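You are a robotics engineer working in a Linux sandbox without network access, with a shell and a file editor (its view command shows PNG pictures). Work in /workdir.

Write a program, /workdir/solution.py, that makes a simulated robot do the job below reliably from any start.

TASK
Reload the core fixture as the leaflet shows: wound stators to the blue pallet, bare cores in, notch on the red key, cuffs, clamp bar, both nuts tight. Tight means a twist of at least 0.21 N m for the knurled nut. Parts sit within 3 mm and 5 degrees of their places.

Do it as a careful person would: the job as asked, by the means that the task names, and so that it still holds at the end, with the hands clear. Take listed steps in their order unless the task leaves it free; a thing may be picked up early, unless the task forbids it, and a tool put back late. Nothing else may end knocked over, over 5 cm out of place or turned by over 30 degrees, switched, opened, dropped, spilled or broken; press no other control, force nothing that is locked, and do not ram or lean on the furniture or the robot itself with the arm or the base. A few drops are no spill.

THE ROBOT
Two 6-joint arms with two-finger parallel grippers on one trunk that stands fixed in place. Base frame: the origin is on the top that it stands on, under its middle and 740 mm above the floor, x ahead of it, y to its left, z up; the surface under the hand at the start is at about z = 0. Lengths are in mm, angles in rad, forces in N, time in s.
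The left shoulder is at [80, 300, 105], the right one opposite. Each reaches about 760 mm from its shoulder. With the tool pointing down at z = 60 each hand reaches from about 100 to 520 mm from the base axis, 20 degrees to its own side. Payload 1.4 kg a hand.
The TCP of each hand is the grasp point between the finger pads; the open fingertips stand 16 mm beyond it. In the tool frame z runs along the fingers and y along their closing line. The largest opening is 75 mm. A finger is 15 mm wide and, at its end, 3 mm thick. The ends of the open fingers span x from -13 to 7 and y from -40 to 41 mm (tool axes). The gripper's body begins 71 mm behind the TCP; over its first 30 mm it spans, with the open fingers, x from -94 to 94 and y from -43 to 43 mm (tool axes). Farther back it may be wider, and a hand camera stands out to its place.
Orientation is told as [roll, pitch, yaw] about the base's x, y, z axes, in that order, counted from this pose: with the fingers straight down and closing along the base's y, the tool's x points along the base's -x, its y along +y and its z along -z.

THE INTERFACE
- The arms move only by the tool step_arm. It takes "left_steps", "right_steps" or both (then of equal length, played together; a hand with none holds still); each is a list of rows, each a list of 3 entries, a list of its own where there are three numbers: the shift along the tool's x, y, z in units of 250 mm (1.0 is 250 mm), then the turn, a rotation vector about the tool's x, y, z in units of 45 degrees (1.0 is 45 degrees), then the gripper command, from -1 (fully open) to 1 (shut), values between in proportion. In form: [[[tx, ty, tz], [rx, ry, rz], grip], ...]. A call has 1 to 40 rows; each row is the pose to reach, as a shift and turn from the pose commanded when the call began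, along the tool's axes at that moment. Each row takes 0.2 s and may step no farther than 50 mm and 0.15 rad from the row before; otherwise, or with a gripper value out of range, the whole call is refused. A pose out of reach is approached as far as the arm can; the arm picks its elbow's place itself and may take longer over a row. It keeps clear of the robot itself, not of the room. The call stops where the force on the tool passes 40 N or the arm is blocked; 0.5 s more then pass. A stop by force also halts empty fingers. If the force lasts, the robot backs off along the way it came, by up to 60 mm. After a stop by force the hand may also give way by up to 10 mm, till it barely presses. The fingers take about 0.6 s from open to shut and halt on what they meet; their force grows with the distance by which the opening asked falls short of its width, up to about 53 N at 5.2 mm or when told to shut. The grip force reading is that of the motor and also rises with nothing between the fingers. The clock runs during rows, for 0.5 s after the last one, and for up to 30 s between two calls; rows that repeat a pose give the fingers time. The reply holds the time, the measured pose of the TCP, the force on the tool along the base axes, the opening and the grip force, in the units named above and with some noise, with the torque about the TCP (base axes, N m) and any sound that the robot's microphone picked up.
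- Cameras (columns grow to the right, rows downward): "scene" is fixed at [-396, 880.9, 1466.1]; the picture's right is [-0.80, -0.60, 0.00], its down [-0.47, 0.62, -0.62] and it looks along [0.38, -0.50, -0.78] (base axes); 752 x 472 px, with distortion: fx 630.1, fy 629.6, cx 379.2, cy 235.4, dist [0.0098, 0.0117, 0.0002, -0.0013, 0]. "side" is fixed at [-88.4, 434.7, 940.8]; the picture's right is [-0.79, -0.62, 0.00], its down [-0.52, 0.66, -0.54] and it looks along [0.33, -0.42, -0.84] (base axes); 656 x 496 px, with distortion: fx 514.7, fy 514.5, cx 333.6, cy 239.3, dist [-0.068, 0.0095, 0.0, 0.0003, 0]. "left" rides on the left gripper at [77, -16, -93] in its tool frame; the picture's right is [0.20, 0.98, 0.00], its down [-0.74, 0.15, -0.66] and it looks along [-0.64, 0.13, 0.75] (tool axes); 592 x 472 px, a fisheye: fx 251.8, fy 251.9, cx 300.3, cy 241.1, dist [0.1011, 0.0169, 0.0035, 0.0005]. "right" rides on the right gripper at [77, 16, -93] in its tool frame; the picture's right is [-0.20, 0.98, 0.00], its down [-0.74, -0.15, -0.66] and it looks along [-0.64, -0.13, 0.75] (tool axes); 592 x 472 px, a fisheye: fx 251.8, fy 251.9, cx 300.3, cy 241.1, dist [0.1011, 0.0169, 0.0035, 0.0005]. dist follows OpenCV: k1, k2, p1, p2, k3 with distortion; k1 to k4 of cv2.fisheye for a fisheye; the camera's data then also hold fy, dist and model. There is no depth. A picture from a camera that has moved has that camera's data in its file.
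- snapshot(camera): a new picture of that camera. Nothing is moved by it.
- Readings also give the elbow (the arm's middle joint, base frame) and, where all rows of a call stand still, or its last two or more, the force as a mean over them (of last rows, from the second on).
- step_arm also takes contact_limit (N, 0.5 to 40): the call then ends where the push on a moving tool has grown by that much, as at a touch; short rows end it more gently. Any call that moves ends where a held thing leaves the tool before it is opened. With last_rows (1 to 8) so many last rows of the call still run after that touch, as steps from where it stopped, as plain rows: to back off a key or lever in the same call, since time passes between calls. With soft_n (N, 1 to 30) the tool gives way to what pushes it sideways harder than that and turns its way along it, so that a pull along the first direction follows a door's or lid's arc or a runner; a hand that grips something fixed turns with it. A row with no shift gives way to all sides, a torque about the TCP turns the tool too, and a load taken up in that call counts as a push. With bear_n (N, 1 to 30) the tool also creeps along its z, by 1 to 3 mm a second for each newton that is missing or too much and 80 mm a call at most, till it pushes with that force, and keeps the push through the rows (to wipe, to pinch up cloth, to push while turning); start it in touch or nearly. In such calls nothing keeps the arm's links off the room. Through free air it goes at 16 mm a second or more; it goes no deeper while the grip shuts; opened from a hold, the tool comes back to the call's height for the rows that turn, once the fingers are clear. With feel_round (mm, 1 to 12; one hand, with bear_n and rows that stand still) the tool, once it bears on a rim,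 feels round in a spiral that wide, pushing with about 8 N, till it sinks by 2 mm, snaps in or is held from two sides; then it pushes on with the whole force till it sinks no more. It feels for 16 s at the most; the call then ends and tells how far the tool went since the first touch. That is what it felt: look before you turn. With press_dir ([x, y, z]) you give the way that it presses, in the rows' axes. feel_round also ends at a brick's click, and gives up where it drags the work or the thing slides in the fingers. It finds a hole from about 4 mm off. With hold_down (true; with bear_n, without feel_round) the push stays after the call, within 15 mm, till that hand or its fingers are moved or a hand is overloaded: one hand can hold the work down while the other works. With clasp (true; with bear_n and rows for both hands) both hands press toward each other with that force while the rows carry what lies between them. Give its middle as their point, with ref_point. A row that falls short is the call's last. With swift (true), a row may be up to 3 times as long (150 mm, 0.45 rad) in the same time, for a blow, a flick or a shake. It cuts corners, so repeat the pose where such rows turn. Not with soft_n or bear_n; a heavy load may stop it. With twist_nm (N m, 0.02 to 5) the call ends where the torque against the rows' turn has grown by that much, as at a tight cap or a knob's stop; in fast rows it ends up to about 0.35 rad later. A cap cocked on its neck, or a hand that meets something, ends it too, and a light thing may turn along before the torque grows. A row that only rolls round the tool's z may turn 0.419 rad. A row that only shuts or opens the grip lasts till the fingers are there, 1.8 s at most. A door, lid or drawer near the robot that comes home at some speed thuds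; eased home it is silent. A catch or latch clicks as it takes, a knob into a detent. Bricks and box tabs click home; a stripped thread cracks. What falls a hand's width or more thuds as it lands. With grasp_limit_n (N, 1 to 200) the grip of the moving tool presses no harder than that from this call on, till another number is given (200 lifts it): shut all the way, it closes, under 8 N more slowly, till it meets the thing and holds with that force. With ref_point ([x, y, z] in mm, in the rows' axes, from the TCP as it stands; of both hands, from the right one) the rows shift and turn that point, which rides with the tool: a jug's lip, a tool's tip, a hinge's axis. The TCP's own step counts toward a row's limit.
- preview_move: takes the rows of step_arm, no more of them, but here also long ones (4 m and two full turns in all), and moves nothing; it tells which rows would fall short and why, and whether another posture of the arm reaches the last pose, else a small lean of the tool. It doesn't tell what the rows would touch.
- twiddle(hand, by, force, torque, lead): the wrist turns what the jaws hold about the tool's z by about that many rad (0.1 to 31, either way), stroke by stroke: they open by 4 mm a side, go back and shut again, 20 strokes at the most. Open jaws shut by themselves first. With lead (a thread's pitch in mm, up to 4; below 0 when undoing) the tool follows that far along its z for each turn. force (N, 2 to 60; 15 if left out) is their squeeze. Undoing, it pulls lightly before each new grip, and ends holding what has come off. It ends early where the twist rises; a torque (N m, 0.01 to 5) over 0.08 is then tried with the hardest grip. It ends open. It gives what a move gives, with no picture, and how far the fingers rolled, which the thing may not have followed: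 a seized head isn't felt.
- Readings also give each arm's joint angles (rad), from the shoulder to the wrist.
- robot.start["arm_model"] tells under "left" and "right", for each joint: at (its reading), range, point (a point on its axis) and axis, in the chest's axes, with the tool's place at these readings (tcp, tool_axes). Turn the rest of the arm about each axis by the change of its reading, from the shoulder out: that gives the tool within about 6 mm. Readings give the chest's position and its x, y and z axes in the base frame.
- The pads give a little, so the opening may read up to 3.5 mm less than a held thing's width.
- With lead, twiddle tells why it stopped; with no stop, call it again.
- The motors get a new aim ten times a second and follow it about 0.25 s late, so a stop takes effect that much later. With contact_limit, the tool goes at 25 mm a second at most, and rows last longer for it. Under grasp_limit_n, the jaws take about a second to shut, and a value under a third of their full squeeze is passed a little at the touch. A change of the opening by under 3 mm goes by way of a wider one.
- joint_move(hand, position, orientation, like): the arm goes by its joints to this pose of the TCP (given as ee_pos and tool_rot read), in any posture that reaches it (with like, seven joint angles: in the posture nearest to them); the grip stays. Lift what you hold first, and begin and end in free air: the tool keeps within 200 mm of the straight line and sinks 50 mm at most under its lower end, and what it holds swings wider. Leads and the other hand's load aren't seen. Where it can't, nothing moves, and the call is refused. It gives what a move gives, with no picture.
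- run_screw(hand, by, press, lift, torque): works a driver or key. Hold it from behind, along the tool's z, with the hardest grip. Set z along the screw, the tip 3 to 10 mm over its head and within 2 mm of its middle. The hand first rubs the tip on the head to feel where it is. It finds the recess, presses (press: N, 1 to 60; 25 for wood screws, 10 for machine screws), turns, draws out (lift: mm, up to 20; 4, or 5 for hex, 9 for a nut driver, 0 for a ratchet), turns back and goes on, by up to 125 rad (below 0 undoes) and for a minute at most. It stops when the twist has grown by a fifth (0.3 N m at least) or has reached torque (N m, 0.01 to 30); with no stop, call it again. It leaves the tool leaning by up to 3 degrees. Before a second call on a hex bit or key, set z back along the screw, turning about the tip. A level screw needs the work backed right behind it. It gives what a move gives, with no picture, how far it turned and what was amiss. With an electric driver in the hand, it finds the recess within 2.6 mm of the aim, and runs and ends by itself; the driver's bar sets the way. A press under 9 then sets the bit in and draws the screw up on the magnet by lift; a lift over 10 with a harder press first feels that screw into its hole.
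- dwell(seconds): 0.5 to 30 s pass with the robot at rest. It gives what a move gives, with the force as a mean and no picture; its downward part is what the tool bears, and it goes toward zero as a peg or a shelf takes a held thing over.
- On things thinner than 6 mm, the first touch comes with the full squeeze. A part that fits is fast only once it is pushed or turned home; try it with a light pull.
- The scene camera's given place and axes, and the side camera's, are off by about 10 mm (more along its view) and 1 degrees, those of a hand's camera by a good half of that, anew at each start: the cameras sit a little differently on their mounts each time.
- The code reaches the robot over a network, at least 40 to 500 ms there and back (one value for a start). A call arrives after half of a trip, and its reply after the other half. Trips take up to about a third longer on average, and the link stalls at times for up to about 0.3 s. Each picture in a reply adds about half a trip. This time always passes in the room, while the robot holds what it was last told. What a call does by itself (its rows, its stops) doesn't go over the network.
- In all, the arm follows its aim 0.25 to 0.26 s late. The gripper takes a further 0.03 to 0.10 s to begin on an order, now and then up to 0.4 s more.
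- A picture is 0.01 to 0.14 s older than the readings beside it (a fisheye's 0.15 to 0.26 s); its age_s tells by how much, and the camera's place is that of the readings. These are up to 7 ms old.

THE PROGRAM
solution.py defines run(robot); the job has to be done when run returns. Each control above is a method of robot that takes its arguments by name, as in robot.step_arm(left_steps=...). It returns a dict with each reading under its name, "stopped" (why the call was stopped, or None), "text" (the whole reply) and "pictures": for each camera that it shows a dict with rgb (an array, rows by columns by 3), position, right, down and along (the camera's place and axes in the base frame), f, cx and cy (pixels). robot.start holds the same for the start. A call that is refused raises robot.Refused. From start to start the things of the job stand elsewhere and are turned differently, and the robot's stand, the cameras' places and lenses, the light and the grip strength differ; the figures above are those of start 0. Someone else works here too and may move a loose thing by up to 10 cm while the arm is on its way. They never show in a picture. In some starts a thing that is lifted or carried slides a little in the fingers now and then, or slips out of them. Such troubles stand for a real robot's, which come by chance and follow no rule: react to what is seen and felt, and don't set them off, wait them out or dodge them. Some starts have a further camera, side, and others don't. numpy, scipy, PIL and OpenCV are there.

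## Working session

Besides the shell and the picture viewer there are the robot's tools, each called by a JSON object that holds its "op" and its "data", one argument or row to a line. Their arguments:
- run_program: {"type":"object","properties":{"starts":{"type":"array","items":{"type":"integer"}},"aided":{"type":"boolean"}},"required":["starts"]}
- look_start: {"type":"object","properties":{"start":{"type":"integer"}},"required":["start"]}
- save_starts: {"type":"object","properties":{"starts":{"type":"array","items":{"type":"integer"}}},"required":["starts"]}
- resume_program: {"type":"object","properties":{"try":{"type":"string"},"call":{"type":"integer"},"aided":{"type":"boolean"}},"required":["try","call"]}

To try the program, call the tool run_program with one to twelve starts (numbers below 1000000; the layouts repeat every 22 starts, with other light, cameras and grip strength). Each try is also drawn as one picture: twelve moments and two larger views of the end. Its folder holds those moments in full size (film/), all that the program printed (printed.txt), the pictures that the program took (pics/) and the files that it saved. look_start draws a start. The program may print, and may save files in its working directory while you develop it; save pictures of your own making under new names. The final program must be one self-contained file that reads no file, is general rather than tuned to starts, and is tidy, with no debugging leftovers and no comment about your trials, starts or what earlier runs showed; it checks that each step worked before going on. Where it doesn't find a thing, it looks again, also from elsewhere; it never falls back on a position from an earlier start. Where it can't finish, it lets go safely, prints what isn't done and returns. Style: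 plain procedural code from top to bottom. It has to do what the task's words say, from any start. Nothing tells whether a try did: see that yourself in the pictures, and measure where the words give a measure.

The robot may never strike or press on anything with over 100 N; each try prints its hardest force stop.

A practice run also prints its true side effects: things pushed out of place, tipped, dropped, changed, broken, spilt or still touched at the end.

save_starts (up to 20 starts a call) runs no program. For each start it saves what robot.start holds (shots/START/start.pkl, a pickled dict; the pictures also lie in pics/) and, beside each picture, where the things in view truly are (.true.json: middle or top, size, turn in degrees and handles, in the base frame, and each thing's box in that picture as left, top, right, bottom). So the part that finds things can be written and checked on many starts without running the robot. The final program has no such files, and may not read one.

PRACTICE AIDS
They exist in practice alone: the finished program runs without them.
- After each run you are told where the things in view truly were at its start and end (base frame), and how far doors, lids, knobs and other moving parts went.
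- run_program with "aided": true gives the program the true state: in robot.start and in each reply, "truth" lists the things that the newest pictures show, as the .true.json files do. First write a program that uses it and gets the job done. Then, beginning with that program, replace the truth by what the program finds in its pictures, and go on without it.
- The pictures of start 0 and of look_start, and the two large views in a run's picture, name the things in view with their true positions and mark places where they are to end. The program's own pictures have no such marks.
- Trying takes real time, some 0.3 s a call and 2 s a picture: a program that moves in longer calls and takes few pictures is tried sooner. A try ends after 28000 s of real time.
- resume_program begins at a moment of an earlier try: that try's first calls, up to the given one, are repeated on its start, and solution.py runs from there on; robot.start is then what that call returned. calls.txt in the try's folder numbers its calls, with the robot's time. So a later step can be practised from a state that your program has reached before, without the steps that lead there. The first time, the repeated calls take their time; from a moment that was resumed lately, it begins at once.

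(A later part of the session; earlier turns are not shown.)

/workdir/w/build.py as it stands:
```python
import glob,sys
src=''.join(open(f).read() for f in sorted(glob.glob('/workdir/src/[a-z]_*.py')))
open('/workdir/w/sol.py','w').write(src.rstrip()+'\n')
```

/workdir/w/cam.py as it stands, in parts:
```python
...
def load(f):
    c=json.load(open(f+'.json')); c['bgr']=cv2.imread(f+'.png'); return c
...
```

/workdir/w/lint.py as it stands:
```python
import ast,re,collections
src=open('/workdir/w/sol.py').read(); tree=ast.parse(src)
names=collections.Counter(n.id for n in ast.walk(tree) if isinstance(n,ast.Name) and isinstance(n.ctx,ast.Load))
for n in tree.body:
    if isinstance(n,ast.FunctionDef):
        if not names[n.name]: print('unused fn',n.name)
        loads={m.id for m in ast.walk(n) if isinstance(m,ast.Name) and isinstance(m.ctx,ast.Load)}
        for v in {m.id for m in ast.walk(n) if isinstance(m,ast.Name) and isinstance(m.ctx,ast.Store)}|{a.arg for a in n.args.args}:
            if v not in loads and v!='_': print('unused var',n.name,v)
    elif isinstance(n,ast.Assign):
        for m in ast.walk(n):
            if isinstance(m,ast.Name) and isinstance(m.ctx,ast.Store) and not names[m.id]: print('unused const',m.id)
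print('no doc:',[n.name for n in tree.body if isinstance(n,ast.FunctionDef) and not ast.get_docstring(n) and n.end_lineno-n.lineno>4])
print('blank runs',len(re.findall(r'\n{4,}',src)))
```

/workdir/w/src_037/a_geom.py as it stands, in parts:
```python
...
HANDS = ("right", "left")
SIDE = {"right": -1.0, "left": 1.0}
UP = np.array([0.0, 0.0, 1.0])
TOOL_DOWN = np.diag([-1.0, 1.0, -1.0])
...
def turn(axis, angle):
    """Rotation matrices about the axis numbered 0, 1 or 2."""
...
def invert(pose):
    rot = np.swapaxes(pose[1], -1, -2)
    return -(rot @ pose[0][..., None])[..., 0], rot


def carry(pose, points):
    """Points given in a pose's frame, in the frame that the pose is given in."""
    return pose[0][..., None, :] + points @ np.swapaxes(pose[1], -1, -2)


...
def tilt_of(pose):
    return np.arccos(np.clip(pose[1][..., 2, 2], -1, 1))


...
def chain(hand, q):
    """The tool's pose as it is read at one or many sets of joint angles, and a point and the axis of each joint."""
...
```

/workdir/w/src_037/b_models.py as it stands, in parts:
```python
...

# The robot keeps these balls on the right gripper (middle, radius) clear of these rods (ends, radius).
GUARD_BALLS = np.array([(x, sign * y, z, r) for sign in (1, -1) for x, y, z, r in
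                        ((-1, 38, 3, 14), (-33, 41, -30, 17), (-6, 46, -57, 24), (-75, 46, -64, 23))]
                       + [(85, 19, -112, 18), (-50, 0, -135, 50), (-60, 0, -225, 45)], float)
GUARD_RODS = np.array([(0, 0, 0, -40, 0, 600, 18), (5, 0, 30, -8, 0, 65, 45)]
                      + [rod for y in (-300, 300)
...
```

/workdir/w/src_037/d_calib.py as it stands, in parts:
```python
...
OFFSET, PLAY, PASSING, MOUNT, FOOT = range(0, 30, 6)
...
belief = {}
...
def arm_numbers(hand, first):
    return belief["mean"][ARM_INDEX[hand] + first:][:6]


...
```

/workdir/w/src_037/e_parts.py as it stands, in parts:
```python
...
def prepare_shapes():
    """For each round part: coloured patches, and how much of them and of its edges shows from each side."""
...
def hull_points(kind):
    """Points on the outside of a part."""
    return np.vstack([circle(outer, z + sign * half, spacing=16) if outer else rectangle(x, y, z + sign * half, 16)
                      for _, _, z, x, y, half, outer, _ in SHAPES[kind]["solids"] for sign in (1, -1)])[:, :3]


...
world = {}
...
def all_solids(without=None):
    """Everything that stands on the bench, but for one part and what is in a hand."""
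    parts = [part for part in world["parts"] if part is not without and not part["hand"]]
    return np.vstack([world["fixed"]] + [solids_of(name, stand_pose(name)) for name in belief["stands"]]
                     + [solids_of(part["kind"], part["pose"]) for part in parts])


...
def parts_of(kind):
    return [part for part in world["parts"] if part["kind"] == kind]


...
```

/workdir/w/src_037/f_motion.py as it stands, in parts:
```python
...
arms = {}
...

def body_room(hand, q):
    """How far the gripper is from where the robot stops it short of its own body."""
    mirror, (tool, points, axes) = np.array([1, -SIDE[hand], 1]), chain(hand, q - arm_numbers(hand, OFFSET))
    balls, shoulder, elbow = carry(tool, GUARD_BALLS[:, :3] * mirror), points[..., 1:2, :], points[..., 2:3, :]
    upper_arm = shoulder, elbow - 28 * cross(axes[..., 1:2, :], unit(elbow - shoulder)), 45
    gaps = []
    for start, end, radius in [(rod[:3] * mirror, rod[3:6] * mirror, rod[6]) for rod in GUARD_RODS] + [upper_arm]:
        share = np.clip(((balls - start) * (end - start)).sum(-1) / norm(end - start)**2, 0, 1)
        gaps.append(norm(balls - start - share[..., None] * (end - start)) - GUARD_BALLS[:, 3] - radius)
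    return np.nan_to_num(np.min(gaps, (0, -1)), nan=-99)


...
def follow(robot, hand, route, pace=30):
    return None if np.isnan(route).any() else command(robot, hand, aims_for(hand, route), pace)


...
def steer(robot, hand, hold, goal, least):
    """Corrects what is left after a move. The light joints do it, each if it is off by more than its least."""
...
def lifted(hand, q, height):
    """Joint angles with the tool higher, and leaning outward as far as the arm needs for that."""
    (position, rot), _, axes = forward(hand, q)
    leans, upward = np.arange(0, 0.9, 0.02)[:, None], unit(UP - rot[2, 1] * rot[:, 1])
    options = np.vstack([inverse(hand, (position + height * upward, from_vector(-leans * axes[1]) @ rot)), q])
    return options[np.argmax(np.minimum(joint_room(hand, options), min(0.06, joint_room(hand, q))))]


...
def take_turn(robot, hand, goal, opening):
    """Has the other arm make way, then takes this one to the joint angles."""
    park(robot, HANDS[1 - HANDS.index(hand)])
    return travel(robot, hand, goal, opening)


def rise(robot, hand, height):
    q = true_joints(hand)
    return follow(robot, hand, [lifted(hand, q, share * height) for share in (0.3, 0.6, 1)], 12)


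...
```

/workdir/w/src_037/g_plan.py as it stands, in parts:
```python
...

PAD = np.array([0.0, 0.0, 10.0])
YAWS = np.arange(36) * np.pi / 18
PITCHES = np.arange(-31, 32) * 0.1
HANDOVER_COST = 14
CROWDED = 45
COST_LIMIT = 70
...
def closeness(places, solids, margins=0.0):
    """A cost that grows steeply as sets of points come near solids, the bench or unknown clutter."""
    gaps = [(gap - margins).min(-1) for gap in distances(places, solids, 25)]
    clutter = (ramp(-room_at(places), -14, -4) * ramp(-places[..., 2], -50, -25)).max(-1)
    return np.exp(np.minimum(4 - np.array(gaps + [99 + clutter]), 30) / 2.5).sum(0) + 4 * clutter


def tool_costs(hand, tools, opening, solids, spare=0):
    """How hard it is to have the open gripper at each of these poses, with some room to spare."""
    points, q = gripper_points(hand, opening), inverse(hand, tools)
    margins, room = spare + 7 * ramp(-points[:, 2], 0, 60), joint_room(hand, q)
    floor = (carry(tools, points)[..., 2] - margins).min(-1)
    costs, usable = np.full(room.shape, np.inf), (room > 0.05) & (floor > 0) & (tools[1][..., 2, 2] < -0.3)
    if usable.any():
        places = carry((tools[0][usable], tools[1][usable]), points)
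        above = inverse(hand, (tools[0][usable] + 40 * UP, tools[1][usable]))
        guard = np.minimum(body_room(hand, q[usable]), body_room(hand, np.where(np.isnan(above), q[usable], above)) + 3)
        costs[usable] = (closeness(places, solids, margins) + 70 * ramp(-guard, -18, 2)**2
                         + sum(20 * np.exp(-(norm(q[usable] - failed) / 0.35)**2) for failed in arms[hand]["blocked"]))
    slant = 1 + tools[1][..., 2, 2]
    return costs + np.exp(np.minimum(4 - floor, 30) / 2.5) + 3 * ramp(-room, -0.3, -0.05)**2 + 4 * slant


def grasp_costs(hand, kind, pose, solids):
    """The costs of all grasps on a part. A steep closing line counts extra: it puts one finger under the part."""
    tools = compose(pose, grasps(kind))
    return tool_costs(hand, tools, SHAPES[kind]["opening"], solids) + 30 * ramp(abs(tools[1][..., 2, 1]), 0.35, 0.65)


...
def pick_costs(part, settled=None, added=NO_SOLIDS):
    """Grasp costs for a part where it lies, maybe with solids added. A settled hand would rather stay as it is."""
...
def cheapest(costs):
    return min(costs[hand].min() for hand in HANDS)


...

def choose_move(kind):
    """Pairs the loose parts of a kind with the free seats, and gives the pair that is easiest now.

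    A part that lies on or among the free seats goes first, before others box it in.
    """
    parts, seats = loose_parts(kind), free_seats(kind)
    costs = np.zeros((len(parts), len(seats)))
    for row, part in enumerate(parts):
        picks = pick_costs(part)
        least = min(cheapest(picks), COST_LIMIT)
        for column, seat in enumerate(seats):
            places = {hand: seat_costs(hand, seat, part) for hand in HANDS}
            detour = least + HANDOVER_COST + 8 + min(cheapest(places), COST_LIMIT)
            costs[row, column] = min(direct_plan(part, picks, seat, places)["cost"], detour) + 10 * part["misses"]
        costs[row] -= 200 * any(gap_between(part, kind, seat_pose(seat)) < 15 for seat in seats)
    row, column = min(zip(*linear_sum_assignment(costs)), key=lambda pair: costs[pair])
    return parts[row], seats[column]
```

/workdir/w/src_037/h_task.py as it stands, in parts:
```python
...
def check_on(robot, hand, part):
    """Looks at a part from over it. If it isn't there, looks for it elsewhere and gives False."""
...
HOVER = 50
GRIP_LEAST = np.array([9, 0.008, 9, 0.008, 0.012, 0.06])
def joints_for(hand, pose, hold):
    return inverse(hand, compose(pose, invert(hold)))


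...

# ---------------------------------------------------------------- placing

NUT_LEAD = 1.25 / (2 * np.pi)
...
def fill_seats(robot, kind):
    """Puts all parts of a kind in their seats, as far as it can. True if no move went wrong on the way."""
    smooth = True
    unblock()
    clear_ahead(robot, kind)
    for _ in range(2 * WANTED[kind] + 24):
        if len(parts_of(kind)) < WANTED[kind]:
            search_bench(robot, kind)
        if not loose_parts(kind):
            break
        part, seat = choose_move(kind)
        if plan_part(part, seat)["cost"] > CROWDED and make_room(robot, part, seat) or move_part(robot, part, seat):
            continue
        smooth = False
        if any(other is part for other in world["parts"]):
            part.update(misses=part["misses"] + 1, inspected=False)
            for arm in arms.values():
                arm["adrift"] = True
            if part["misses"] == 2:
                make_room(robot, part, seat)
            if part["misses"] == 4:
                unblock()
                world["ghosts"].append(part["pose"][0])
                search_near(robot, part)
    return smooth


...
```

{"op": "resume_program", "data": {
  "try": "043_start437",
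  "call": 192
}}

```text
start 437: the program ran to its end; ended at 506 s after 76 calls; force stops 0; side effects: none; picture: runs/045_start437/film.png
truly, at the start (base frame, mm): small wound stator middle [310.0, 128.0, 30.0], turned 129.0 degrees; small bare core middle [98.0, 492.0, 13.0], turned 18.0 degrees; nylon cuff middle [144.0, 190.0, 9.0], turned 160.0 degrees; small wound stator middle [161.0, 94.0, 25.0], turned -78.0 degrees; small bare core middle [498.0, 435.0, 13.0], turned 26.0 degrees; nylon cuff middle [381.0, -87.0, 9.0], turned -92.0 degrees; small wound stator middle [446.0, -102.0, 25.0], turned -164.0 degrees; small bare core middle [177.0, 341.0, 13.0], turned 38.0 degrees; nylon cuff middle [342.0, 59.0, 9.0], turned -107.0 degrees; small wound stator middle [302.0, -46.0, 31.0], turned 138.0 degrees; small bare core middle [203.0, 572.0, 13.0], turned 92.0 degrees; nylon cuff middle [143.0, -8.0, 9.0], turned 58.0 degrees; clamp bar middle [454.0, 155.0, 16.0], turned -79.0 degrees; knurled nut middle [480.0, -219.0, 9.0], turned 14.0 degrees; knurled nut middle [376.0, -225.0, 9.0], turned 177.0 degrees; grey core tray middle [295.0, 390.0, 7.0], turned -91.0 degrees
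truly, at the end (base frame, mm): small wound stator middle [241.0, -116.0, 35.0], turned 131.0 degrees; small bare core middle [245.0, 162.0, 43.0], turned -89.0 degrees; nylon cuff middle [144.0, 190.0, 9.0], turned 160.0 degrees; small wound stator middle [241.0, -193.0, 35.0], turned -140.0 degrees; small bare core middle [245.0, -6.0, 43.0], turned -90.0 degrees; nylon cuff middle [381.0, -87.0, 9.0], turned -92.0 degrees; small wound stator middle [319.0, -193.0, 35.0], turned 157.0 degrees; small bare core middle [122.0, 338.0, 13.0], turned 26.0 degrees; nylon cuff middle [342.0, 59.0, 9.0], turned -107.0 degrees; small wound stator middle [319.0, -116.0, 35.0], turned 117.0 degrees; small bare core middle [245.0, 78.0, 43.0], turned -90.0 degrees; nylon cuff middle [143.0, -8.0, 9.0], turned 58.0 degrees; clamp bar middle [454.0, 155.0, 16.0], turned -79.0 degrees; knurled nut middle [480.0, -219.0, 9.0], turned 14.0 degrees; knurled nut middle [376.0, -225.0, 9.0], turned 177.0 degrees; grey core tray middle [297.0, 391.0, 7.0], turned -91.0 degrees
left hand would fall short: row 1, 2 (row 1: joint 4 at its end (1 is at the shoulder); short by 57.0 mm and 2.129 rad; no clear posture reaches the last pose from here)
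left hand would fall short: row 1 (row 1: joint 4 at its end (1 is at the shoulder); short by 57.0 mm and 2.129 rad; another posture of the arm reaches the last pose)
-20:meet/meet -20:meet/ok -18:short/short -18:meet/ok -18:short/short -17:short/short -16:meet/ok -14:meet/ok -13:short/short -13:meet/ok -12:short/short -12:meet/meet -11:meet/meet -11:meet/meet -11:short/short -11:meet/meet -9:meet/ok -9:short/short -8:short/short -6:ok/ok -4:meet/ok -3:short/short -2:short/short -1:short/short 0:short/short 0:short/short 0:meet/meet 1:ok/ok 1:short/short 4:short/short 5:ok/ok 6:ok/ok 6:short/short 9:ok/ok 12:short/short 19:short/short
```

```bash
cd /workdir; cp w/final_038.py solution.py
```

```text
(no output)
```

```bash
cd /workdir/w; cat ed.py; grep -ln "def body_room\|def tool_costs\|def pick(\|def fill_seats\|def choose_move" ../src/*.py; cat > p6.py <<'EOF'
import glob
def sub(old,new):
    hits=[f for f in glob.glob('/workdir/src/*.py') if old in open(f).read()]
    assert len(hits)==1,(old,hits)
    s=open(hits[0]).read(); assert s.count(old)==1; open(hits[0],'w').write(s.replace(old,new))
sub('''def body_room(hand, q):
    """How far the gripper is from where the robot stops it short of its own body."""
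    mirror, (tool, points, axes) = np.array([1, -SIDE[hand], 1]), chain(hand, q - arm_numbers(hand, OFFSET))
    balls, shoulder, elbow = carry(tool, GUARD_BALLS[:, :3] * mirror), points[..., 1:2, :], points[..., 2:3, :]
''','''def body_room(hand, q, shut=False):
    """How far the gripper is from where the robot stops it short of its own body."""
    mirror, (tool, points, axes) = np.array([1, -SIDE[hand], 1]), chain(hand, q - arm_numbers(hand, OFFSET))
    balls = carry(tool, (GUARD_BALLS[:, :3] + shut * GUARD_SHUT) * mirror)
    shoulder, elbow = points[..., 1:2, :], points[..., 2:3, :]
''')
sub('''GUARD_RODS = np''','''GUARD_SHUT = np.array([(0, y, 0) for y in [-33] * 4 + [33] * 4 + [0] * 3])
GUARD_RODS = np''')
sub('''# The robot keeps these balls on the right gripper (middle, radius) clear of these rods (ends, radius).
''','''# The robot keeps these balls on the right gripper (middle, radius) clear of these rods (ends, radius).
# The balls on the fingers shift as they shut.
''')
sub('''        guard = np.minimum(body_room(hand, q[usable]), body_room(hand, np.where(np.isnan(above), q[usable], above)) + 3)
''','''        above = np.where(np.isnan(above), q[usable], above)
        guard = np.minimum(body_room(hand, q[usable], opening == 0), body_room(hand, above, opening == 0) + 3)
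''')
sub('''def choose_move(kind):''','''def drag_plan(part):
    """The best way to pull a standing part aside: its cost, the hand, its hold in the bore, and the shift."""
    kind, (centre, rot), solids, options = part["kind"], part["pose"], all_solids(part), []
    hull = carry(part["pose"], hull_points(kind))
    shifts = np.vstack([length * turn(2, YAWS[::3])[..., 0] for length in (35, 60)])
    swept = sum(closeness(hull + share * shifts[:, None], solids, -3) for share in (0.35, 0.7, 1))
    yaw, pitch, roll = np.random.default_rng(0).uniform(-1, 1, (3, 3000))
    rots = turn(2, np.pi * yaw) @ turn(1, 0.8 * pitch) @ turn(0, 0.7 * roll) @ TOOL_DOWN
    places = np.r_[centre[:2], hull[:, 2].max()] - rots @ FINGER_WAIST
    for hand in HANDS:
        later = swept + [grasp_costs(hand, kind, (centre + shift, rot), solids).min() for shift in shifts]
        shift = shifts[later.argmin()]
        costs = (tool_costs(hand, (places, rots), 0, all_solids()) + later.min()
                 + tool_costs(hand, (places + shift, rots), 0, solids))
        options.append((costs.min(), hand, invert((places[costs.argmin()] - centre, rots[costs.argmin()])), shift))
    return min(options, key=lambda option: option[0])


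def choose_move(kind):''')
sub('''PAD = np.array([0.0, 0.0, 10.0])
''','''PAD = np.array([0.0, 0.0, 10.0])
FINGER_WAIST = np.array([-2.0, 0.0, 5.0])
''')
sub('''# ---------------------------------------------------------------- placing
''','''def drag_out(robot, part):
    """Pulls a standing part that no grasp fits to a roomier place, with the shut fingertips in its bore."""
    if part["kind"] in ("bar", "nut") or np.sin(tilt_of(part["pose"])) > 0.35 or cheapest(pick_costs(part)) < CROWDED:
        return
    cost, hand, hold, shift = drag_plan(part)
    hover = lifted(hand, joints_for(hand, (part["pose"][0], np.eye(3)), hold), HOVER)
    if not (cost < 1.5 * COST_LIMIT and take_turn(robot, hand, hover, 0) and check_on(robot, hand, part)):
        return
    centre, rot = part["pose"]
    route = [joints_for(hand, (centre + step, np.eye(3)), hold) for step in (30 * UP, 15 * UP, 0, shift / 2, shift)]
    if (follow(robot, hand, route[:2], 10) and steer(robot, hand, hold, (centre + 15 * UP, np.eye(3)), GRIP_LEAST)
            and follow(robot, hand, route[2:3], 5) and follow(robot, hand, route[3:], 5)):
        part["pose"] = centre + 0.85 * shift, rot
    rise(robot, hand, HOVER)
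    check_on(robot, hand, part)


# ---------------------------------------------------------------- placing
''')
sub('''            if part["misses"] == 2:
''','''            if part["misses"] in (1, 3):
                drag_out(robot, part)
            if part["misses"] == 2:
''')
EOF
python p6.py && python build.py && python lint.py | grep -v "const _"; cat > t107.py <<'EOF'
import pickle,time,numpy as np,sol as S
np.set_printoptions(precision=2,suppress=True)
S.prepare_shapes(); b,w=pickle.load(open('st437.pkl','rb')); S.belief.update(b); S.world.update(w)
for h in S.HANDS: S.arms[h]=dict(way=np.zeros(6),opening=75,part=None,hold=None,adrift=False,blocked=[],joints=S.PARKED,aim=S.PARKED,width=75)
core=[p for p in S.parts_of('core') if not p['seat']][0]; cuff=S.parts_of('cuff')[0]
def show(p):
    t=time.time(); c,h,hold,sh=S.drag_plan(p); q=S.joints_for(h,(p['pose'][0],np.eye(3)),hold)
    print(p['kind'],p['pose'][0],'pick %.0f'%S.cheapest(S.pick_costs(p)),'drag %.0f'%c,h,sh,'z',hold[1][2],'guard %.0f'%S.body_room(h,q,True),'%.1fs'%(time.time()-t))
show(core); home=core['pose']
for xy in ((118,300),(118,240),(100,410),(122,-300),(110,-230),(80,30),(70,-60),(60,175)):
    core['pose']=np.r_[xy,12.5],home[1]; show(core)
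core['pose']=np.r_[400,400,12.5],home[1]
for xy in ((112,338),(118,240),(110,-230),(80,30)):
    cuff['pose']=np.r_[xy,8.5],np.eye(3); show(cuff)
EOF
python t107.py
```

```text
def sub(p,a,b,n=1):
    p='/workdir/src/'+p if '/' not in p else p
    s=open(p).read(); assert s.count(a)>=1,(p,a); open(p,'w').write(s.replace(a,b) if n==0 else s.replace(a,b,n))
def between(p,a,b,new):
    p='/workdir/src/'+p if '/' not in p else p
    s=open(p).read(); i=s.index(a); j=s.index(b,i) if b else len(s); open(p,'w').write(s[:i]+new+s[j:])
../src/f_motion.py
../src/g_plan.py
../src/h_task.py
unused fn run
no doc: []
blank runs 0
core [108.53 338.29  12.39] pick 98 drag 57 left [30.   51.96  0.  ] z [-0.47 -0.3  -0.83] guard 6 1.6s
core [118.  300.   12.5] pick 146 drag 68 left [35.  0.  0.] z [-0.5  -0.18 -0.84] guard 5 1.9s
core [118.  240.   12.5] pick 51 drag 31 left [30.   51.96  0.  ] z [-0.49 -0.15 -0.86] guard 16 2.5s
core [100.  410.   12.5] pick 3 drag 10 left [30.   51.96  0.  ] z [-0.01 -0.18 -0.98] guard 12 1.5s
core [ 122.  -300.    12.5] pick 40 drag 9 right [60.  0.  0.] z [-0.45  0.34 -0.82] guard 17 2.1s
core [ 110.  -230.    12.5] pick 4 drag 8 right [30.   51.96  0.  ] z [-0.49  0.07 -0.87] guard 15 3.2s
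core [80.  30.  12.5] pick 4 drag 2 left [30.   51.96  0.  ] z [-0.08 -0.17 -0.98] guard 21 4.4s
core [ 70.  -60.   12.5] pick 2 drag 2 left [ 30.   -51.96   0.  ] z [-0.12 -0.03 -0.99] guard 40 4.2s
core [ 60.  175.   12.5] pick 6 drag 9 left [-30.   -51.96   0.  ] z [-0.18  0.25 -0.95] guard 12 3.2s
cuff [112.  338.    8.5] pick 102 drag 56 left [51.96 30.    0.  ] z [-0.39 -0.4  -0.83] guard 10 1.5s
cuff [118.  240.    8.5] pick 55 drag 39 left [30.   51.96  0.  ] z [-0.08  0.26 -0.96] guard 15 2.1s
cuff [ 110.  -230.     8.5] pick 8 drag 18 right [30.31 17.5   0.  ] z [ 0.1  -0.04 -0.99] guard 13 2.3s
cuff [80.  30.   8.5] pick 9 drag 10 left [30.   51.96  0.  ] z [-0.05 -0.3  -0.95] guard 20 3.7s
```

```bash
cd /workdir; ls; cmp solution.py w/final_038.py && echo same; wc -l solution.py w/sol.py; cat w/g437.py; cat w/p6.py | head -150
```

```text
pics
runs
shots
solution.py
src
start0
w
same
  2166 solution.py
  2208 w/sol.py
  4374 total
import os, sys, pickle
os.environ['OPENBLAS_NUM_THREADS']='1'
sys.path.insert(0,'/workdir/w')
import numpy as np, sol as S, wrap
def run(robot):
    def work(L):
        S.prepare_shapes(); S.reset_arms(L)
        b,w=pickle.load(open('/workdir/w/st437.pkl','rb')); S.belief.update(b); S.world.update(w)
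        h='left'; rnd=np.random.default_rng(0); n=6000
        rot=S.turn(2,0.55+rnd.uniform(-.5,.5,n))@S.turn(1,rnd.uniform(0.1,0.9,n))@S.turn(2,rnd.uniform(-np.pi,np.pi,n))@S.TOOL_DOWN
        pos=np.array([120,344,20.])+rnd.uniform(-1,1,(n,3))*[14,14,4]-rot[:,:,2]*14
        q=S.inverse(h,(pos,rot)); room=S.body_room(h,q); ok=np.where((S.joint_room(h,q)>0.05)&(room>-22))[0][:36]
        S.travel(L,h,S.inverse(h,(np.array([250,400,130.]),S.turn(2,.5)@S.turn(1,.3)@S.TOOL_DOWN)),75)
        out={}
        for op in (75,0):
            S.set_opening(L,h,op)
            for k in ok:
                qq=q[k]-S.arm_numbers(h,S.OFFSET); p1=S.chain(h,qq)[0]; p0=(p1[0]+[60,35,50],p1[1]); rows=[]
                for p in (p0,p1):
                    s,r=S.compose(S.invert(S.chain(h,S.arms[h]['aim'])[0]),p)
                    rows.append([(s/250).tolist(),(S.to_vector(r)/(np.pi/4)).tolist(),1-op/37.5])
                t=robot.preview_move(left_steps=rows)['text']
                out.setdefault(k,[]).append('meet' if 'meet' in t else 'short' if 'short' in t else 'ok')
            print(t[:300])
        print(' '.join('%d:%s'%(room[k],'/'.join(out[k])) for k in sorted(ok,key=lambda k:room[k])))
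    work(robot)
import glob
def sub(old,new):
    hits=[f for f in glob.glob('/workdir/src/*.py') if old in open(f).read()]
    assert len(hits)==1,(old,hits)
    s=open(hits[0]).read(); assert s.count(old)==1; open(hits[0],'w').write(s.replace(old,new))
sub('''def body_room(hand, q):
    """How far the gripper is from where the robot stops it short of its own body."""
    mirror, (tool, points, axes) = np.array([1, -SIDE[hand], 1]), chain(hand, q - arm_numbers(hand, OFFSET))
    balls, shoulder, elbow = carry(tool, GUARD_BALLS[:, :3] * mirror), points[..., 1:2, :], points[..., 2:3, :]
''','''def body_room(hand, q, shut=False):
    """How far the gripper is from where the robot stops it short of its own body."""
    mirror, (tool, points, axes) = np.array([1, -SIDE[hand], 1]), chain(hand, q - arm_numbers(hand, OFFSET))
    balls = carry(tool, (GUARD_BALLS[:, :3] + shut * GUARD_SHUT) * mirror)
    shoulder, elbow = points[..., 1:2, :], points[..., 2:3, :]
''')
sub('''GUARD_RODS = np''','''GUARD_SHUT = np.array([(0, y, 0) for y in [-33] * 4 + [33] * 4 + [0] * 3])
GUARD_RODS = np''')
sub('''# The robot keeps these balls on the right gripper (middle, radius) clear of these rods (ends, radius).
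''','''# The robot keeps these balls on the right gripper (middle, radius) clear of these rods (ends, radius).
# The balls on the fingers shift as they shut.
''')
sub('''        guard = np.minimum(body_room(hand, q[usable]), body_room(hand, np.where(np.isnan(above), q[usable], above)) + 3)
''','''        above = np.where(np.isnan(above), q[usable], above)
        guard = np.minimum(body_room(hand, q[usable], opening == 0), body_room(hand, above, opening == 0) + 3)
''')
sub('''def choose_move(kind):''','''def drag_plan(part):
    """The best way to pull a standing part aside: its cost, the hand, its hold in the bore, and the shift."""
    kind, (centre, rot), solids, options = part["kind"], part["pose"], all_solids(part), []
    hull = carry(part["pose"], hull_points(kind))
    shifts = np.vstack([length * turn(2, YAWS[::3])[..., 0] for length in (35, 60)])
    swept = sum(closeness(hull + share * shifts[:, None], solids, -3) for share in (0.35, 0.7, 1))
    yaw, pitch, roll = np.random.default_rng(0).uniform(-1, 1, (3, 3000))
    rots = turn(2, np.pi * yaw) @ turn(1, 0.8 * pitch) @ turn(0, 0.7 * roll) @ TOOL_DOWN
    places = np.r_[centre[:2], hull[:, 2].max()] - rots @ FINGER_WAIST
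    for hand in HANDS:
        later = swept + [grasp_costs(hand, kind, (centre + shift, rot), solids).min() for shift in shifts]
        shift = shifts[later.argmin()]
        costs = (tool_costs(hand, (places, rots), 0, all_solids()) + later.min()
                 + tool_costs(hand, (places + shift, rots), 0, solids))
        options.append((costs.min(), hand, invert((places[costs.argmin()] - centre, rots[costs.argmin()])), shift))
    return min(options, key=lambda option: option[0])


def choose_move(kind):''')
sub('''PAD = np.array([0.0, 0.0, 10.0])
''','''PAD = np.array([0.0, 0.0, 10.0])
FINGER_WAIST = np.array([-2.0, 0.0, 5.0])
''')
sub('''# ---------------------------------------------------------------- placing
''','''def drag_out(robot, part):
    """Pulls a standing part that no grasp fits to a roomier place, with the shut fingertips in its bore."""
    if part["kind"] in ("bar", "nut") or np.sin(tilt_of(part["pose"])) > 0.35 or cheapest(pick_costs(part)) < CROWDED:
        return
    cost, hand, hold, shift = drag_plan(part)
    hover = lifted(hand, joints_for(hand, (part["pose"][0], np.eye(3)), hold), HOVER)
    if not (cost < 1.5 * COST_LIMIT and take_turn(robot, hand, hover, 0) and check_on(robot, hand, part)):
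        return
    centre, rot = part["pose"]
    route = [joints_for(hand, (centre + step, np.eye(3)), hold) for step in (30 * UP, 15 * UP, 0, shift / 2, shift)]
    if (follow(robot, hand, route[:2], 10) and steer(robot, hand, hold, (centre + 15 * UP, np.eye(3)), GRIP_LEAST)
            and follow(robot, hand, route[2:3], 5) and follow(robot, hand, route[3:], 5)):
        part["pose"] = centre + 0.85 * shift, rot
    rise(robot, hand, HOVER)
    check_on(robot, hand, part)


# ---------------------------------------------------------------- placing
''')
sub('''            if part["misses"] == 2:
''','''            if part["misses"] in (1, 3):
                drag_out(robot, part)
            if part["misses"] == 2:
''')
```

```bash
cd /workdir; cat w/wrap.py | head -120; grep -n "^def " w/sol.py | awk -F'[: (]' '{printf "%s:%s ", $1, $3}'
```

```text
"""dev wrapper: logs calls, views and states of sol.py"""
import pickle, time, traceback, copy, numpy as np, cv2
np.set_printoptions(precision=1,suppress=True,linewidth=200)
cv2.setNumThreads(1)
class Log:
    def __init__(s,robot,sol,n0=0):
        s.robot,s.sol,s.n=robot,sol,n0; s.start=robot.start; s.Refused=robot.Refused; s.f=open('log.pk','wb'); s.t=open('trace.txt','w'); s.t0=time.time(); s.depth=0; s.cap=n0+800; s.truth=s.last=None
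    def put(s,*a): pickle.dump(a,s.f); s.f.flush()
    def say(s,*a): print('[%d]'%s.n,*a,file=s.t,flush=True)
    def __getattr__(s,name):
        def call(**k):
            if s.n>=s.cap: raise RuntimeError('call cap')
            try: r=getattr(s.robot,name)(**k)
            except s.Refused as e: s.say('REFUSED',name,e); s.put('refused',s.n,name,k,str(e)); raise
            s.n+=1; d={a:b for a,b in r.items() if a not in('pictures','truth')}
            if name=='snapshot': d['pictures']={c:dict(p,rgb=np.array(p['rgb'])) for c,p in r['pictures'].items()}
            s.last=s.last if name=='snapshot' else r; s.truth=r.get('truth'); d['truth']=s.truth and [t for t in s.truth if any(w in str(t.get('name')) for w in ('core','stator','cuff','knurled','clamp','pallet'))]
            s.put('call',s.n,name,k,d)
            if r.get('stopped'): s.say('STOPPED',name,r['stopped'])
            extra=[l for l in r['text'].split('\n') if l and not l.startswith(('left','right','clock','chest')) and name!='snapshot']
            if extra: s.say(name,' | '.join(extra)[:400])
            return r
        return call
def instrument(L):
    S=L.sol
    def state(room=False): return dict(belief=S.belief,arms=S.arms,world={k:v for k,v in S.world.items() if room or k!='room'})
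    def hook(name,after=None,before=None):
        f=getattr(S,name)
        def g(*a,**k):
            b=before(*a,**k) if before else None
            r=f(*a,**k)
            if after: after(r,b,*a,**k)
            return r
        setattr(S,name,g)
    def P(p): return '%s t%.0f y%.0f'%(p[0],np.degrees(S.tilt_of(p)),np.degrees(S.heading_of(p)))
    L.tracks=[]
    NAMES=dict(stator='small wound stator',core='small bare core',cuff='nylon cuff',bar='clamp bar',nut='knurled nut')
    def T(kind,at):
        c=[t for t in L.truth or [] if t['name']==NAMES[kind]]
        if not c: return ''
        t=min(c,key=lambda t:np.linalg.norm((np.array(t['centre'])-at)*[1,1,.3])); return 'T%s y%d t%d'%(np.array(t['centre']).astype(int),t['yaw'],t['tilt'])
    def rel(hand):
        a=S.arms[hand]; g=L.plan; now=S.compose(S.tool_pose(hand),a['hold']); goal=g['goal']
        if g['seat']: goal=(S.seat_pose(g['seat'])[0],goal[1])
        return '%s r%s'%(now[0]-goal[0],np.degrees(S.to_vector(now[1]@goal[1].T)).round().astype(int))
    def a_cmd(r,b,robot,hand,aims,*a,**k):
        arm=S.arms[hand]; L.put('cmd',L.n,hand,b,aims,arm['joints'],arm['way'],arm['part'] and arm['part']['kind'],r is not None)
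        L.reply=r
    hook('command',a_cmd,lambda robot,hand,*a,**k:(S.arms[hand]['aim'],S.arms[hand]['joints']))
    def a_look(v,b,robot,hand): L.view=v; L.put('look',L.n,hand,{k:v[k] for k in('hand','joints','way','width','load','pose','tool','fit')},state())
    hook('look',a_look)
    hook('fit_belief',lambda r,b,view,*a:view.update(fit=max([view.get('fit',(0,0,1e9)),(r['seen'],r['hits'],r['surprise'])],key=lambda f:f[1]-f[2])))
    def a_map(r,b,views):
        L.put('map',L.n,[{k:v[k] for k in('hand','joints','way','width','load')} for v in views],state(True))
        L.say('map',r,'%.0fs'%(time.time()-L.t0),'; '.join('%s%s%.2f'%(p['kind'],p['pose'][0].round(),p['score']) for p in S.world.get('parts',[])))
    hook('map_bench',a_map)
    hook('choose_move',None,lambda kind:L.put('state',L.n,kind,state()))
    def a_plan(r,b,part,*a,**k): L.plan=r; L.say('plan',part['kind'],P(part['pose']),r.get('hand'),'c%.0f'%r['cost'],'seat',r.get('seat'),'th%.1f'%np.arccos(-r['hold'][1][2,2].clip(-1,1)) if 'hold' in r else '','' if r.get('seat',1) else P(r['goal']))
    hook('plan_part',a_plan)
    def a_find(r,b,part,view,*a,**k):
        L.put('fit',L.n,part['kind'],part['pose'],part['score'],False); L.say(' find',r,'s%.2f'%part['score'],'d',part['pose'][0]-b[0],'r',np.degrees(S.to_vector(part['pose'][1]@b[1].T)),'t%.0f'%np.degrees(S.tilt_of(part['pose'])),'loc%s'%np.round(view['fit']),T(part['kind'],part['pose'][0]))
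    hook('find_again',a_find,lambda part,*a,**k:part['pose'])
    def a_hold(r,b,robot,hand,*a,**k):
        arm=S.arms[hand]; h=arm['hold']; n=L.plan['hold']; L.put('fit',L.n,arm['part']['kind'],h,arm['part']['score'],True)
        L.say(' hold','s%.2f'%arm['part']['score'],'d',h[0]-n[0],'r',np.degrees(S.to_vector(h[1]@n[1].T)),'loc%s'%np.round(L.view['fit']),'now',rel(hand))
    hook('measure_hold',a_hold)
    def b_open(robot,hand,o):
        if o==0 and not S.arms[hand]['part']:
            g=L.plan; now=S.compose(S.invert(S.tool_pose(hand)),g['part']['pose']); L.say(' shut at',now[0]-g['hold'][0])
    hook('set_opening',lambda r,b,robot,hand,o:L.say(' width %.1f'%r) if o==0 and not S.arms[hand]['part'] else 0,b_open)
    hook('pick',lambda r,b,*a:0 if r else L.say('PICK FAILED'))
    def a_wob(r,b,robot,hand,*a): L.say('  wobble',bool(r),rel(hand),'F',L.reply and np.array(L.reply[hand+'_contact_force']),'w%.1f'%S.arms[hand]['width'])
    hook('wobble',a_wob)
    hook('track_part',lambda r,b,*a,**k:L.tracks.append(r))
    def b_seat(part,view): L.tracks.clear(); return part['pose']
    def a_seat(r,b,part,view):
        pose,sc=L.tracks[0]; d=S.difference(pose,b); L.put('fit',L.n,part['kind'],pose,sc,False)
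        L.say('SEATED' if r else 'NOT SEATED',part['kind'],'s%.2f'%sc,d[:3],np.degrees(d[3:]),'loc%s'%np.round(view['fit']),T(part['kind'],b[0]))
    hook('is_seated',a_seat,b_seat)
    def a_turn(r,b,robot,hand,seat,hold,heights,headings,*a):
        if len(headings)>1 and headings[0]>headings[-1] or len(headings)==1: L.say('   turn',bool(r),'h%.1f'%np.min(heights),'by%.1f'%(headings[0]-headings[-1]),S.compose(S.tool_pose(hand),hold)[0]-S.seat_pose(seat)[0],'Tz%.2f'%L.last[hand+'_wrist_torque'][2],'w%.1f'%S.arms[hand]['width'],T('nut',S.seat_pose(seat)[0]))
    hook('turn_nut',a_turn)
    hook('start_nut',lambda r,*a:L.say(' start_nut',r))
    disc=S.discover
    def discover(kind,views):
        if len(views)==1: L.say(' discover',kind,'...')
        for p in disc(kind,views):
            if len(views)==1: L.say(' discover',kind,P(p['pose']),'s%.2f'%p['score'],T(kind,p['pose'][0])); L.put('fit',L.n,kind,p['pose'],p['score'],False)
            yield p
    S.discover=discover
    def a_exam(r,b,p,views): L.put('fit',L.n,p['kind'],p['pose'],p['score'],False); L.say('  examine',len(views),P(p['pose']),'s%.2f'%p['score'],T(p['kind'],p['pose'][0]))
    hook('examine',a_exam)
    hook('inspect',lambda r,b,robot,p:L.say('INSPECTED',p['kind'],r))
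    hook('leads_up',lambda r,*a:L.say('LEADS_UP',r))
    hook('lead_marks',lambda r,*a:L.say('   leads %.2f'%r))
    for name in ('search_near','search_bench','make_room','set_down','spare_goal','recheck'): hook(name,None,lambda *a,name=name:L.say(name.upper()))
    hook('bring',lambda r,*a:r or L.say('BRING FAILED'))
    hook('tighten',lambda r,*a:L.say(' tighten',r))
def records(run):
    f=open(f'/workdir/runs/{run}/log.pk','rb')
    while True:
        try: yield pickle.load(f)
        except EOFError: return
def restore(S,run,n):
    room=None
    for r in records(run):
        if r[0]=='map': room=r[3]['world']['room']
        if r[0] in('state','look') and r[1]==n: st=r[-1]
    S.prepare_shapes(); S.belief.update(st['belief']); S.arms.update(st['arms']); S.world.update(st['world'])
    if room is not None: S.world['room']=room
def guarded(robot,sol,work,n0=0):
    L=Log(robot,sol,n0); instrument(L)
    try: work(L)
    except Exception: L.say(traceback.format_exc()); print('EXC',traceback.format_exc()[-300:])
    L.put('state',L.n,'end',dict(belief=sol.belief,arms=sol.arms,world={k:v for k,v in sol.world.items() if k!='room'})); L.say('end %.0fs real %.0fs cpu'%(time.time()-L.t0,time.process_time()))
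24:norm 28:unit 32:cross 36:turn 47:from_vector 51:to_vector 55:compose 59:invert 64:carry 69:nudge 74:difference 79:lever 86:tilt_of 90:heading_of 94:chain 113:chain_angles 134:circle 141:path 150:rectangle 154:tube 159:box 255:nominal_mount 262:project 273:pixels 277:sample 284:make_view 300:ramp 304:chroma 310:add_colours 326:finger_points 330:mask_gripper 342:placed_edges 346:placed_solids 352:solids_of 356:hidden 375:across 381:match_edges 411:edge_merit 420:evolve 448:foot_point 452:reset_belief 467:arm_numbers 471:stand_pose 476:mount_pose 480:readings_pose 485:forward 491:inverse 495:jacobian 501:joint_error 508:corrected 512:aim_view 520:stand_basis 531:fit_mount 553:shown_edges 561:search_stands 573:fit_belief 597:localise 621:calibrate 648:outline 656:prepare_shapes 681:facing 689:colour_share 698:part_merit 713:fit_part 734:sight_of 741:votes 760:peaks 770:scatter 777:best_views 782:polar_levels 789:shows_top 794:upended 798:red_mark 810:lead_marks 818:slot_share 826:quality 841:headed 848:hull_points 854:lowest 859:resting 864:unsunk 868:fit_resting 880:unsupported 886:rested 899:search_part 916:track_part 929:search_flat 937:blob 952:seat_pose 957:all_solids 964:distances 980:nearest 987:parts_of 991:free_seats 996:likeliest 1002:doubt 1009:find_bar 1018:masked 1028:perches 1036:find_round_parts 1050:find_slanted_cores 1071:find_wedged_cores 1077:discover 1096:count_nests 1103:find_pallet 1116:find_obstacle 1126:map_clutter 1139:room_at 1143:map_bench 1182:note_readings 1189:reset_arms 1201:unblock 1206:load_of 1210:holding 1214:true_joints 1218:tool_pose 1222:sag 1227:friction 1232:joint_room 1239:body_room 1252:back_off 1265:command 1292:aims_for 1302:follow 1306:wrist_step 1314:steer 1330:set_opening 1336:regain_aim 1348:lifted 1356:gripper_points 1371:crowding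 1380:travel 1397:park 1402:take_turn 1408:rise 1413:take_view 1420:look 1440:survey 1472:grasps 1479:closeness 1486:tool_costs 1503:grasp_costs 1509:viewpoint 1525:turned 1530:loose_parts 1534:gap_between 1538:stroke_for 1546:seat_costs 1559:free_spots 1571:make_plan 1577:direct_plan 1585:release_cost 1590:spot_costs 1605:indirect_plan 1628:pick_costs 1639:cheapest 1643:plan_part 1658:easiest_goal 1666:spare_goal 1680:drag_plan 1698:choose_move 1719:forget 1723:look_at 1732:leads_seen 1737:top_up 1745:examine 1760:inspect 1778:find_new 1783:search 1788:search_bench 1796:search_near 1803:find_again 1823:check_on 1838:joints_for 1842:held_pose 1846:approach 1868:let_go 1877:pick 1901:drag_out 1925:measure_hold 1940:bring 1953:wobble 1966:is_seated 1976:leads_up 1984:turn_nut 1990:start_nut 2004:regrip_nut 2019:tighten 2045:insert 2074:set_down 2094:deliver 2117:move_part 2122:make_room 2133:clear_ahead 2141:fill_seats 2170:recheck 2185:open_steps 2189:run 
```

```bash
cd /workdir; sed -n '/^def move_part/,$p' w/sol.py | head -260; cat w/t107.py
```

```text
def move_part(robot, part, seat):
    plan = approach(robot, part, seat)
    return bool(plan) and pick(robot, plan) and deliver(robot, plan)


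def make_room(robot, part, seat):
    """Moves aside what crowds a part or its seat the most: a loose part, or a seated one of its own kind."""
    kind = part["kind"]
    others = [(gap_between(other, kind, pose), other) for other in loose_parts() if other is not part
              for pose in (part["pose"], seat_pose(seat)) if other["kind"] != "bar"]
    if kind != "nut":
        others += [(gap_between(part, kind, other["pose"]) + 12, other) for other in parts_of(kind) if other["seat"]]
    gap, other = min(others, key=lambda item: item[0], default=(99, None))
    return gap < 25 and move_part(robot, other, None)


def clear_ahead(robot, kind):
    """Moves aside the other parts that would be boxed in once the seats of a kind are filled."""
    filled = np.vstack([solids_of(kind, seat_pose(seat)) for seat in free_seats(kind)])
    for part in loose_parts():
        if part["kind"] != kind and cheapest(pick_costs(part, None, filled)) > max(20, cheapest(pick_costs(part)) + 5):
            move_part(robot, part, None)


def fill_seats(robot, kind):
    """Puts all parts of a kind in their seats, as far as it can. True if no move went wrong on the way."""
    smooth = True
    unblock()
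    clear_ahead(robot, kind)
    for _ in range(2 * WANTED[kind] + 24):
        if len(parts_of(kind)) < WANTED[kind]:
            search_bench(robot, kind)
        if not loose_parts(kind):
            break
        part, seat = choose_move(kind)
        if plan_part(part, seat)["cost"] > CROWDED and make_room(robot, part, seat) or move_part(robot, part, seat):
            continue
        smooth = False
        if any(other is part for other in world["parts"]):
            part.update(misses=part["misses"] + 1, inspected=False)
            for arm in arms.values():
                arm["adrift"] = True
            if part["misses"] in (1, 3):
                drag_out(robot, part)
            if part["misses"] == 2:
                make_room(robot, part, seat)
            if part["misses"] == 4:
                unblock()
                world["ghosts"].append(part["pose"][0])
                search_near(robot, part)
    return smooth


def recheck(robot):
    """Looks again at the seated parts that nothing covers. One that has been knocked counts as loose again."""
    for part in world["parts"]:
        kind, pose = part["kind"], part["pose"]
        higher = [other for other in world["parts"] if other["pose"][0][2] > pose[0][2] + 5]
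        if part["seat"] and kind != "nut" and all(gap_between(other, kind, pose) > 4 for other in higher):
            views = (look_at(robot, pose[0], np.array([-0.4, aside, 1]), 160) for aside in (0.3, -0.3))
            if not any(view and is_seated(part, view) for view in views):
                part["seat"] = None


STEPS = {"stator": "wound stators onto the pallet", "core": "bare cores into the fixture",
         "cuff": "cuffs onto the cores", "bar": "clamp bar onto the studs", "nut": "both nuts tight"}


def open_steps():
    return [kind for kind in STEPS if free_seats(kind) or any(part["faulty"] for part in parts_of(kind))]


def run(robot):
    """Maps the bench, then does the steps in their order, each only once the ones before it are complete."""
    prepare_shapes()
    reset_arms(robot)
    if not any(map_bench(survey(robot, shift)) for shift in (0, -0.15, -0.3)):
        print("Nothing is done: the fixture or the pallet was not found.")
        return
    for _ in range(2 * len(STEPS)):
        kind = open_steps()[0]
        smooth = fill_seats(robot, kind)
        if kind in open_steps():
            break
        if not smooth:
            recheck(robot)
        if not open_steps():
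            break
    for hand in HANDS:
        park(robot, hand)
    left = "; ".join(STEPS[kind] for kind in open_steps())
    print(f"Not done: {left}." if left else "The fixture is reloaded.")
import pickle,time,numpy as np,sol as S
np.set_printoptions(precision=2,suppress=True)
S.prepare_shapes(); b,w=pickle.load(open('st437.pkl','rb')); S.belief.update(b); S.world.update(w)
for h in S.HANDS: S.arms[h]=dict(way=np.zeros(6),opening=75,part=None,hold=None,adrift=False,blocked=[],joints=S.PARKED,aim=S.PARKED,width=75)
core=[p for p in S.parts_of('core') if not p['seat']][0]; cuff=S.parts_of('cuff')[0]
def show(p):
    t=time.time(); c,h,hold,sh=S.drag_plan(p); q=S.joints_for(h,(p['pose'][0],np.eye(3)),hold)
    print(p['kind'],p['pose'][0],'pick %.0f'%S.cheapest(S.pick_costs(p)),'drag %.0f'%c,h,sh,'z',hold[1][2],'guard %.0f'%S.body_room(h,q,True),'%.1fs'%(time.time()-t))
show(core); home=core['pose']
for xy in ((118,300),(118,240),(100,410),(122,-300),(110,-230),(80,30),(70,-60),(60,175)):
    core['pose']=np.r_[xy,12.5],home[1]; show(core)
core['pose']=np.r_[400,400,12.5],home[1]
for xy in ((112,338),(118,240),(110,-230),(80,30)):
    cuff['pose']=np.r_[xy,8.5],np.eye(3); show(cuff)
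```

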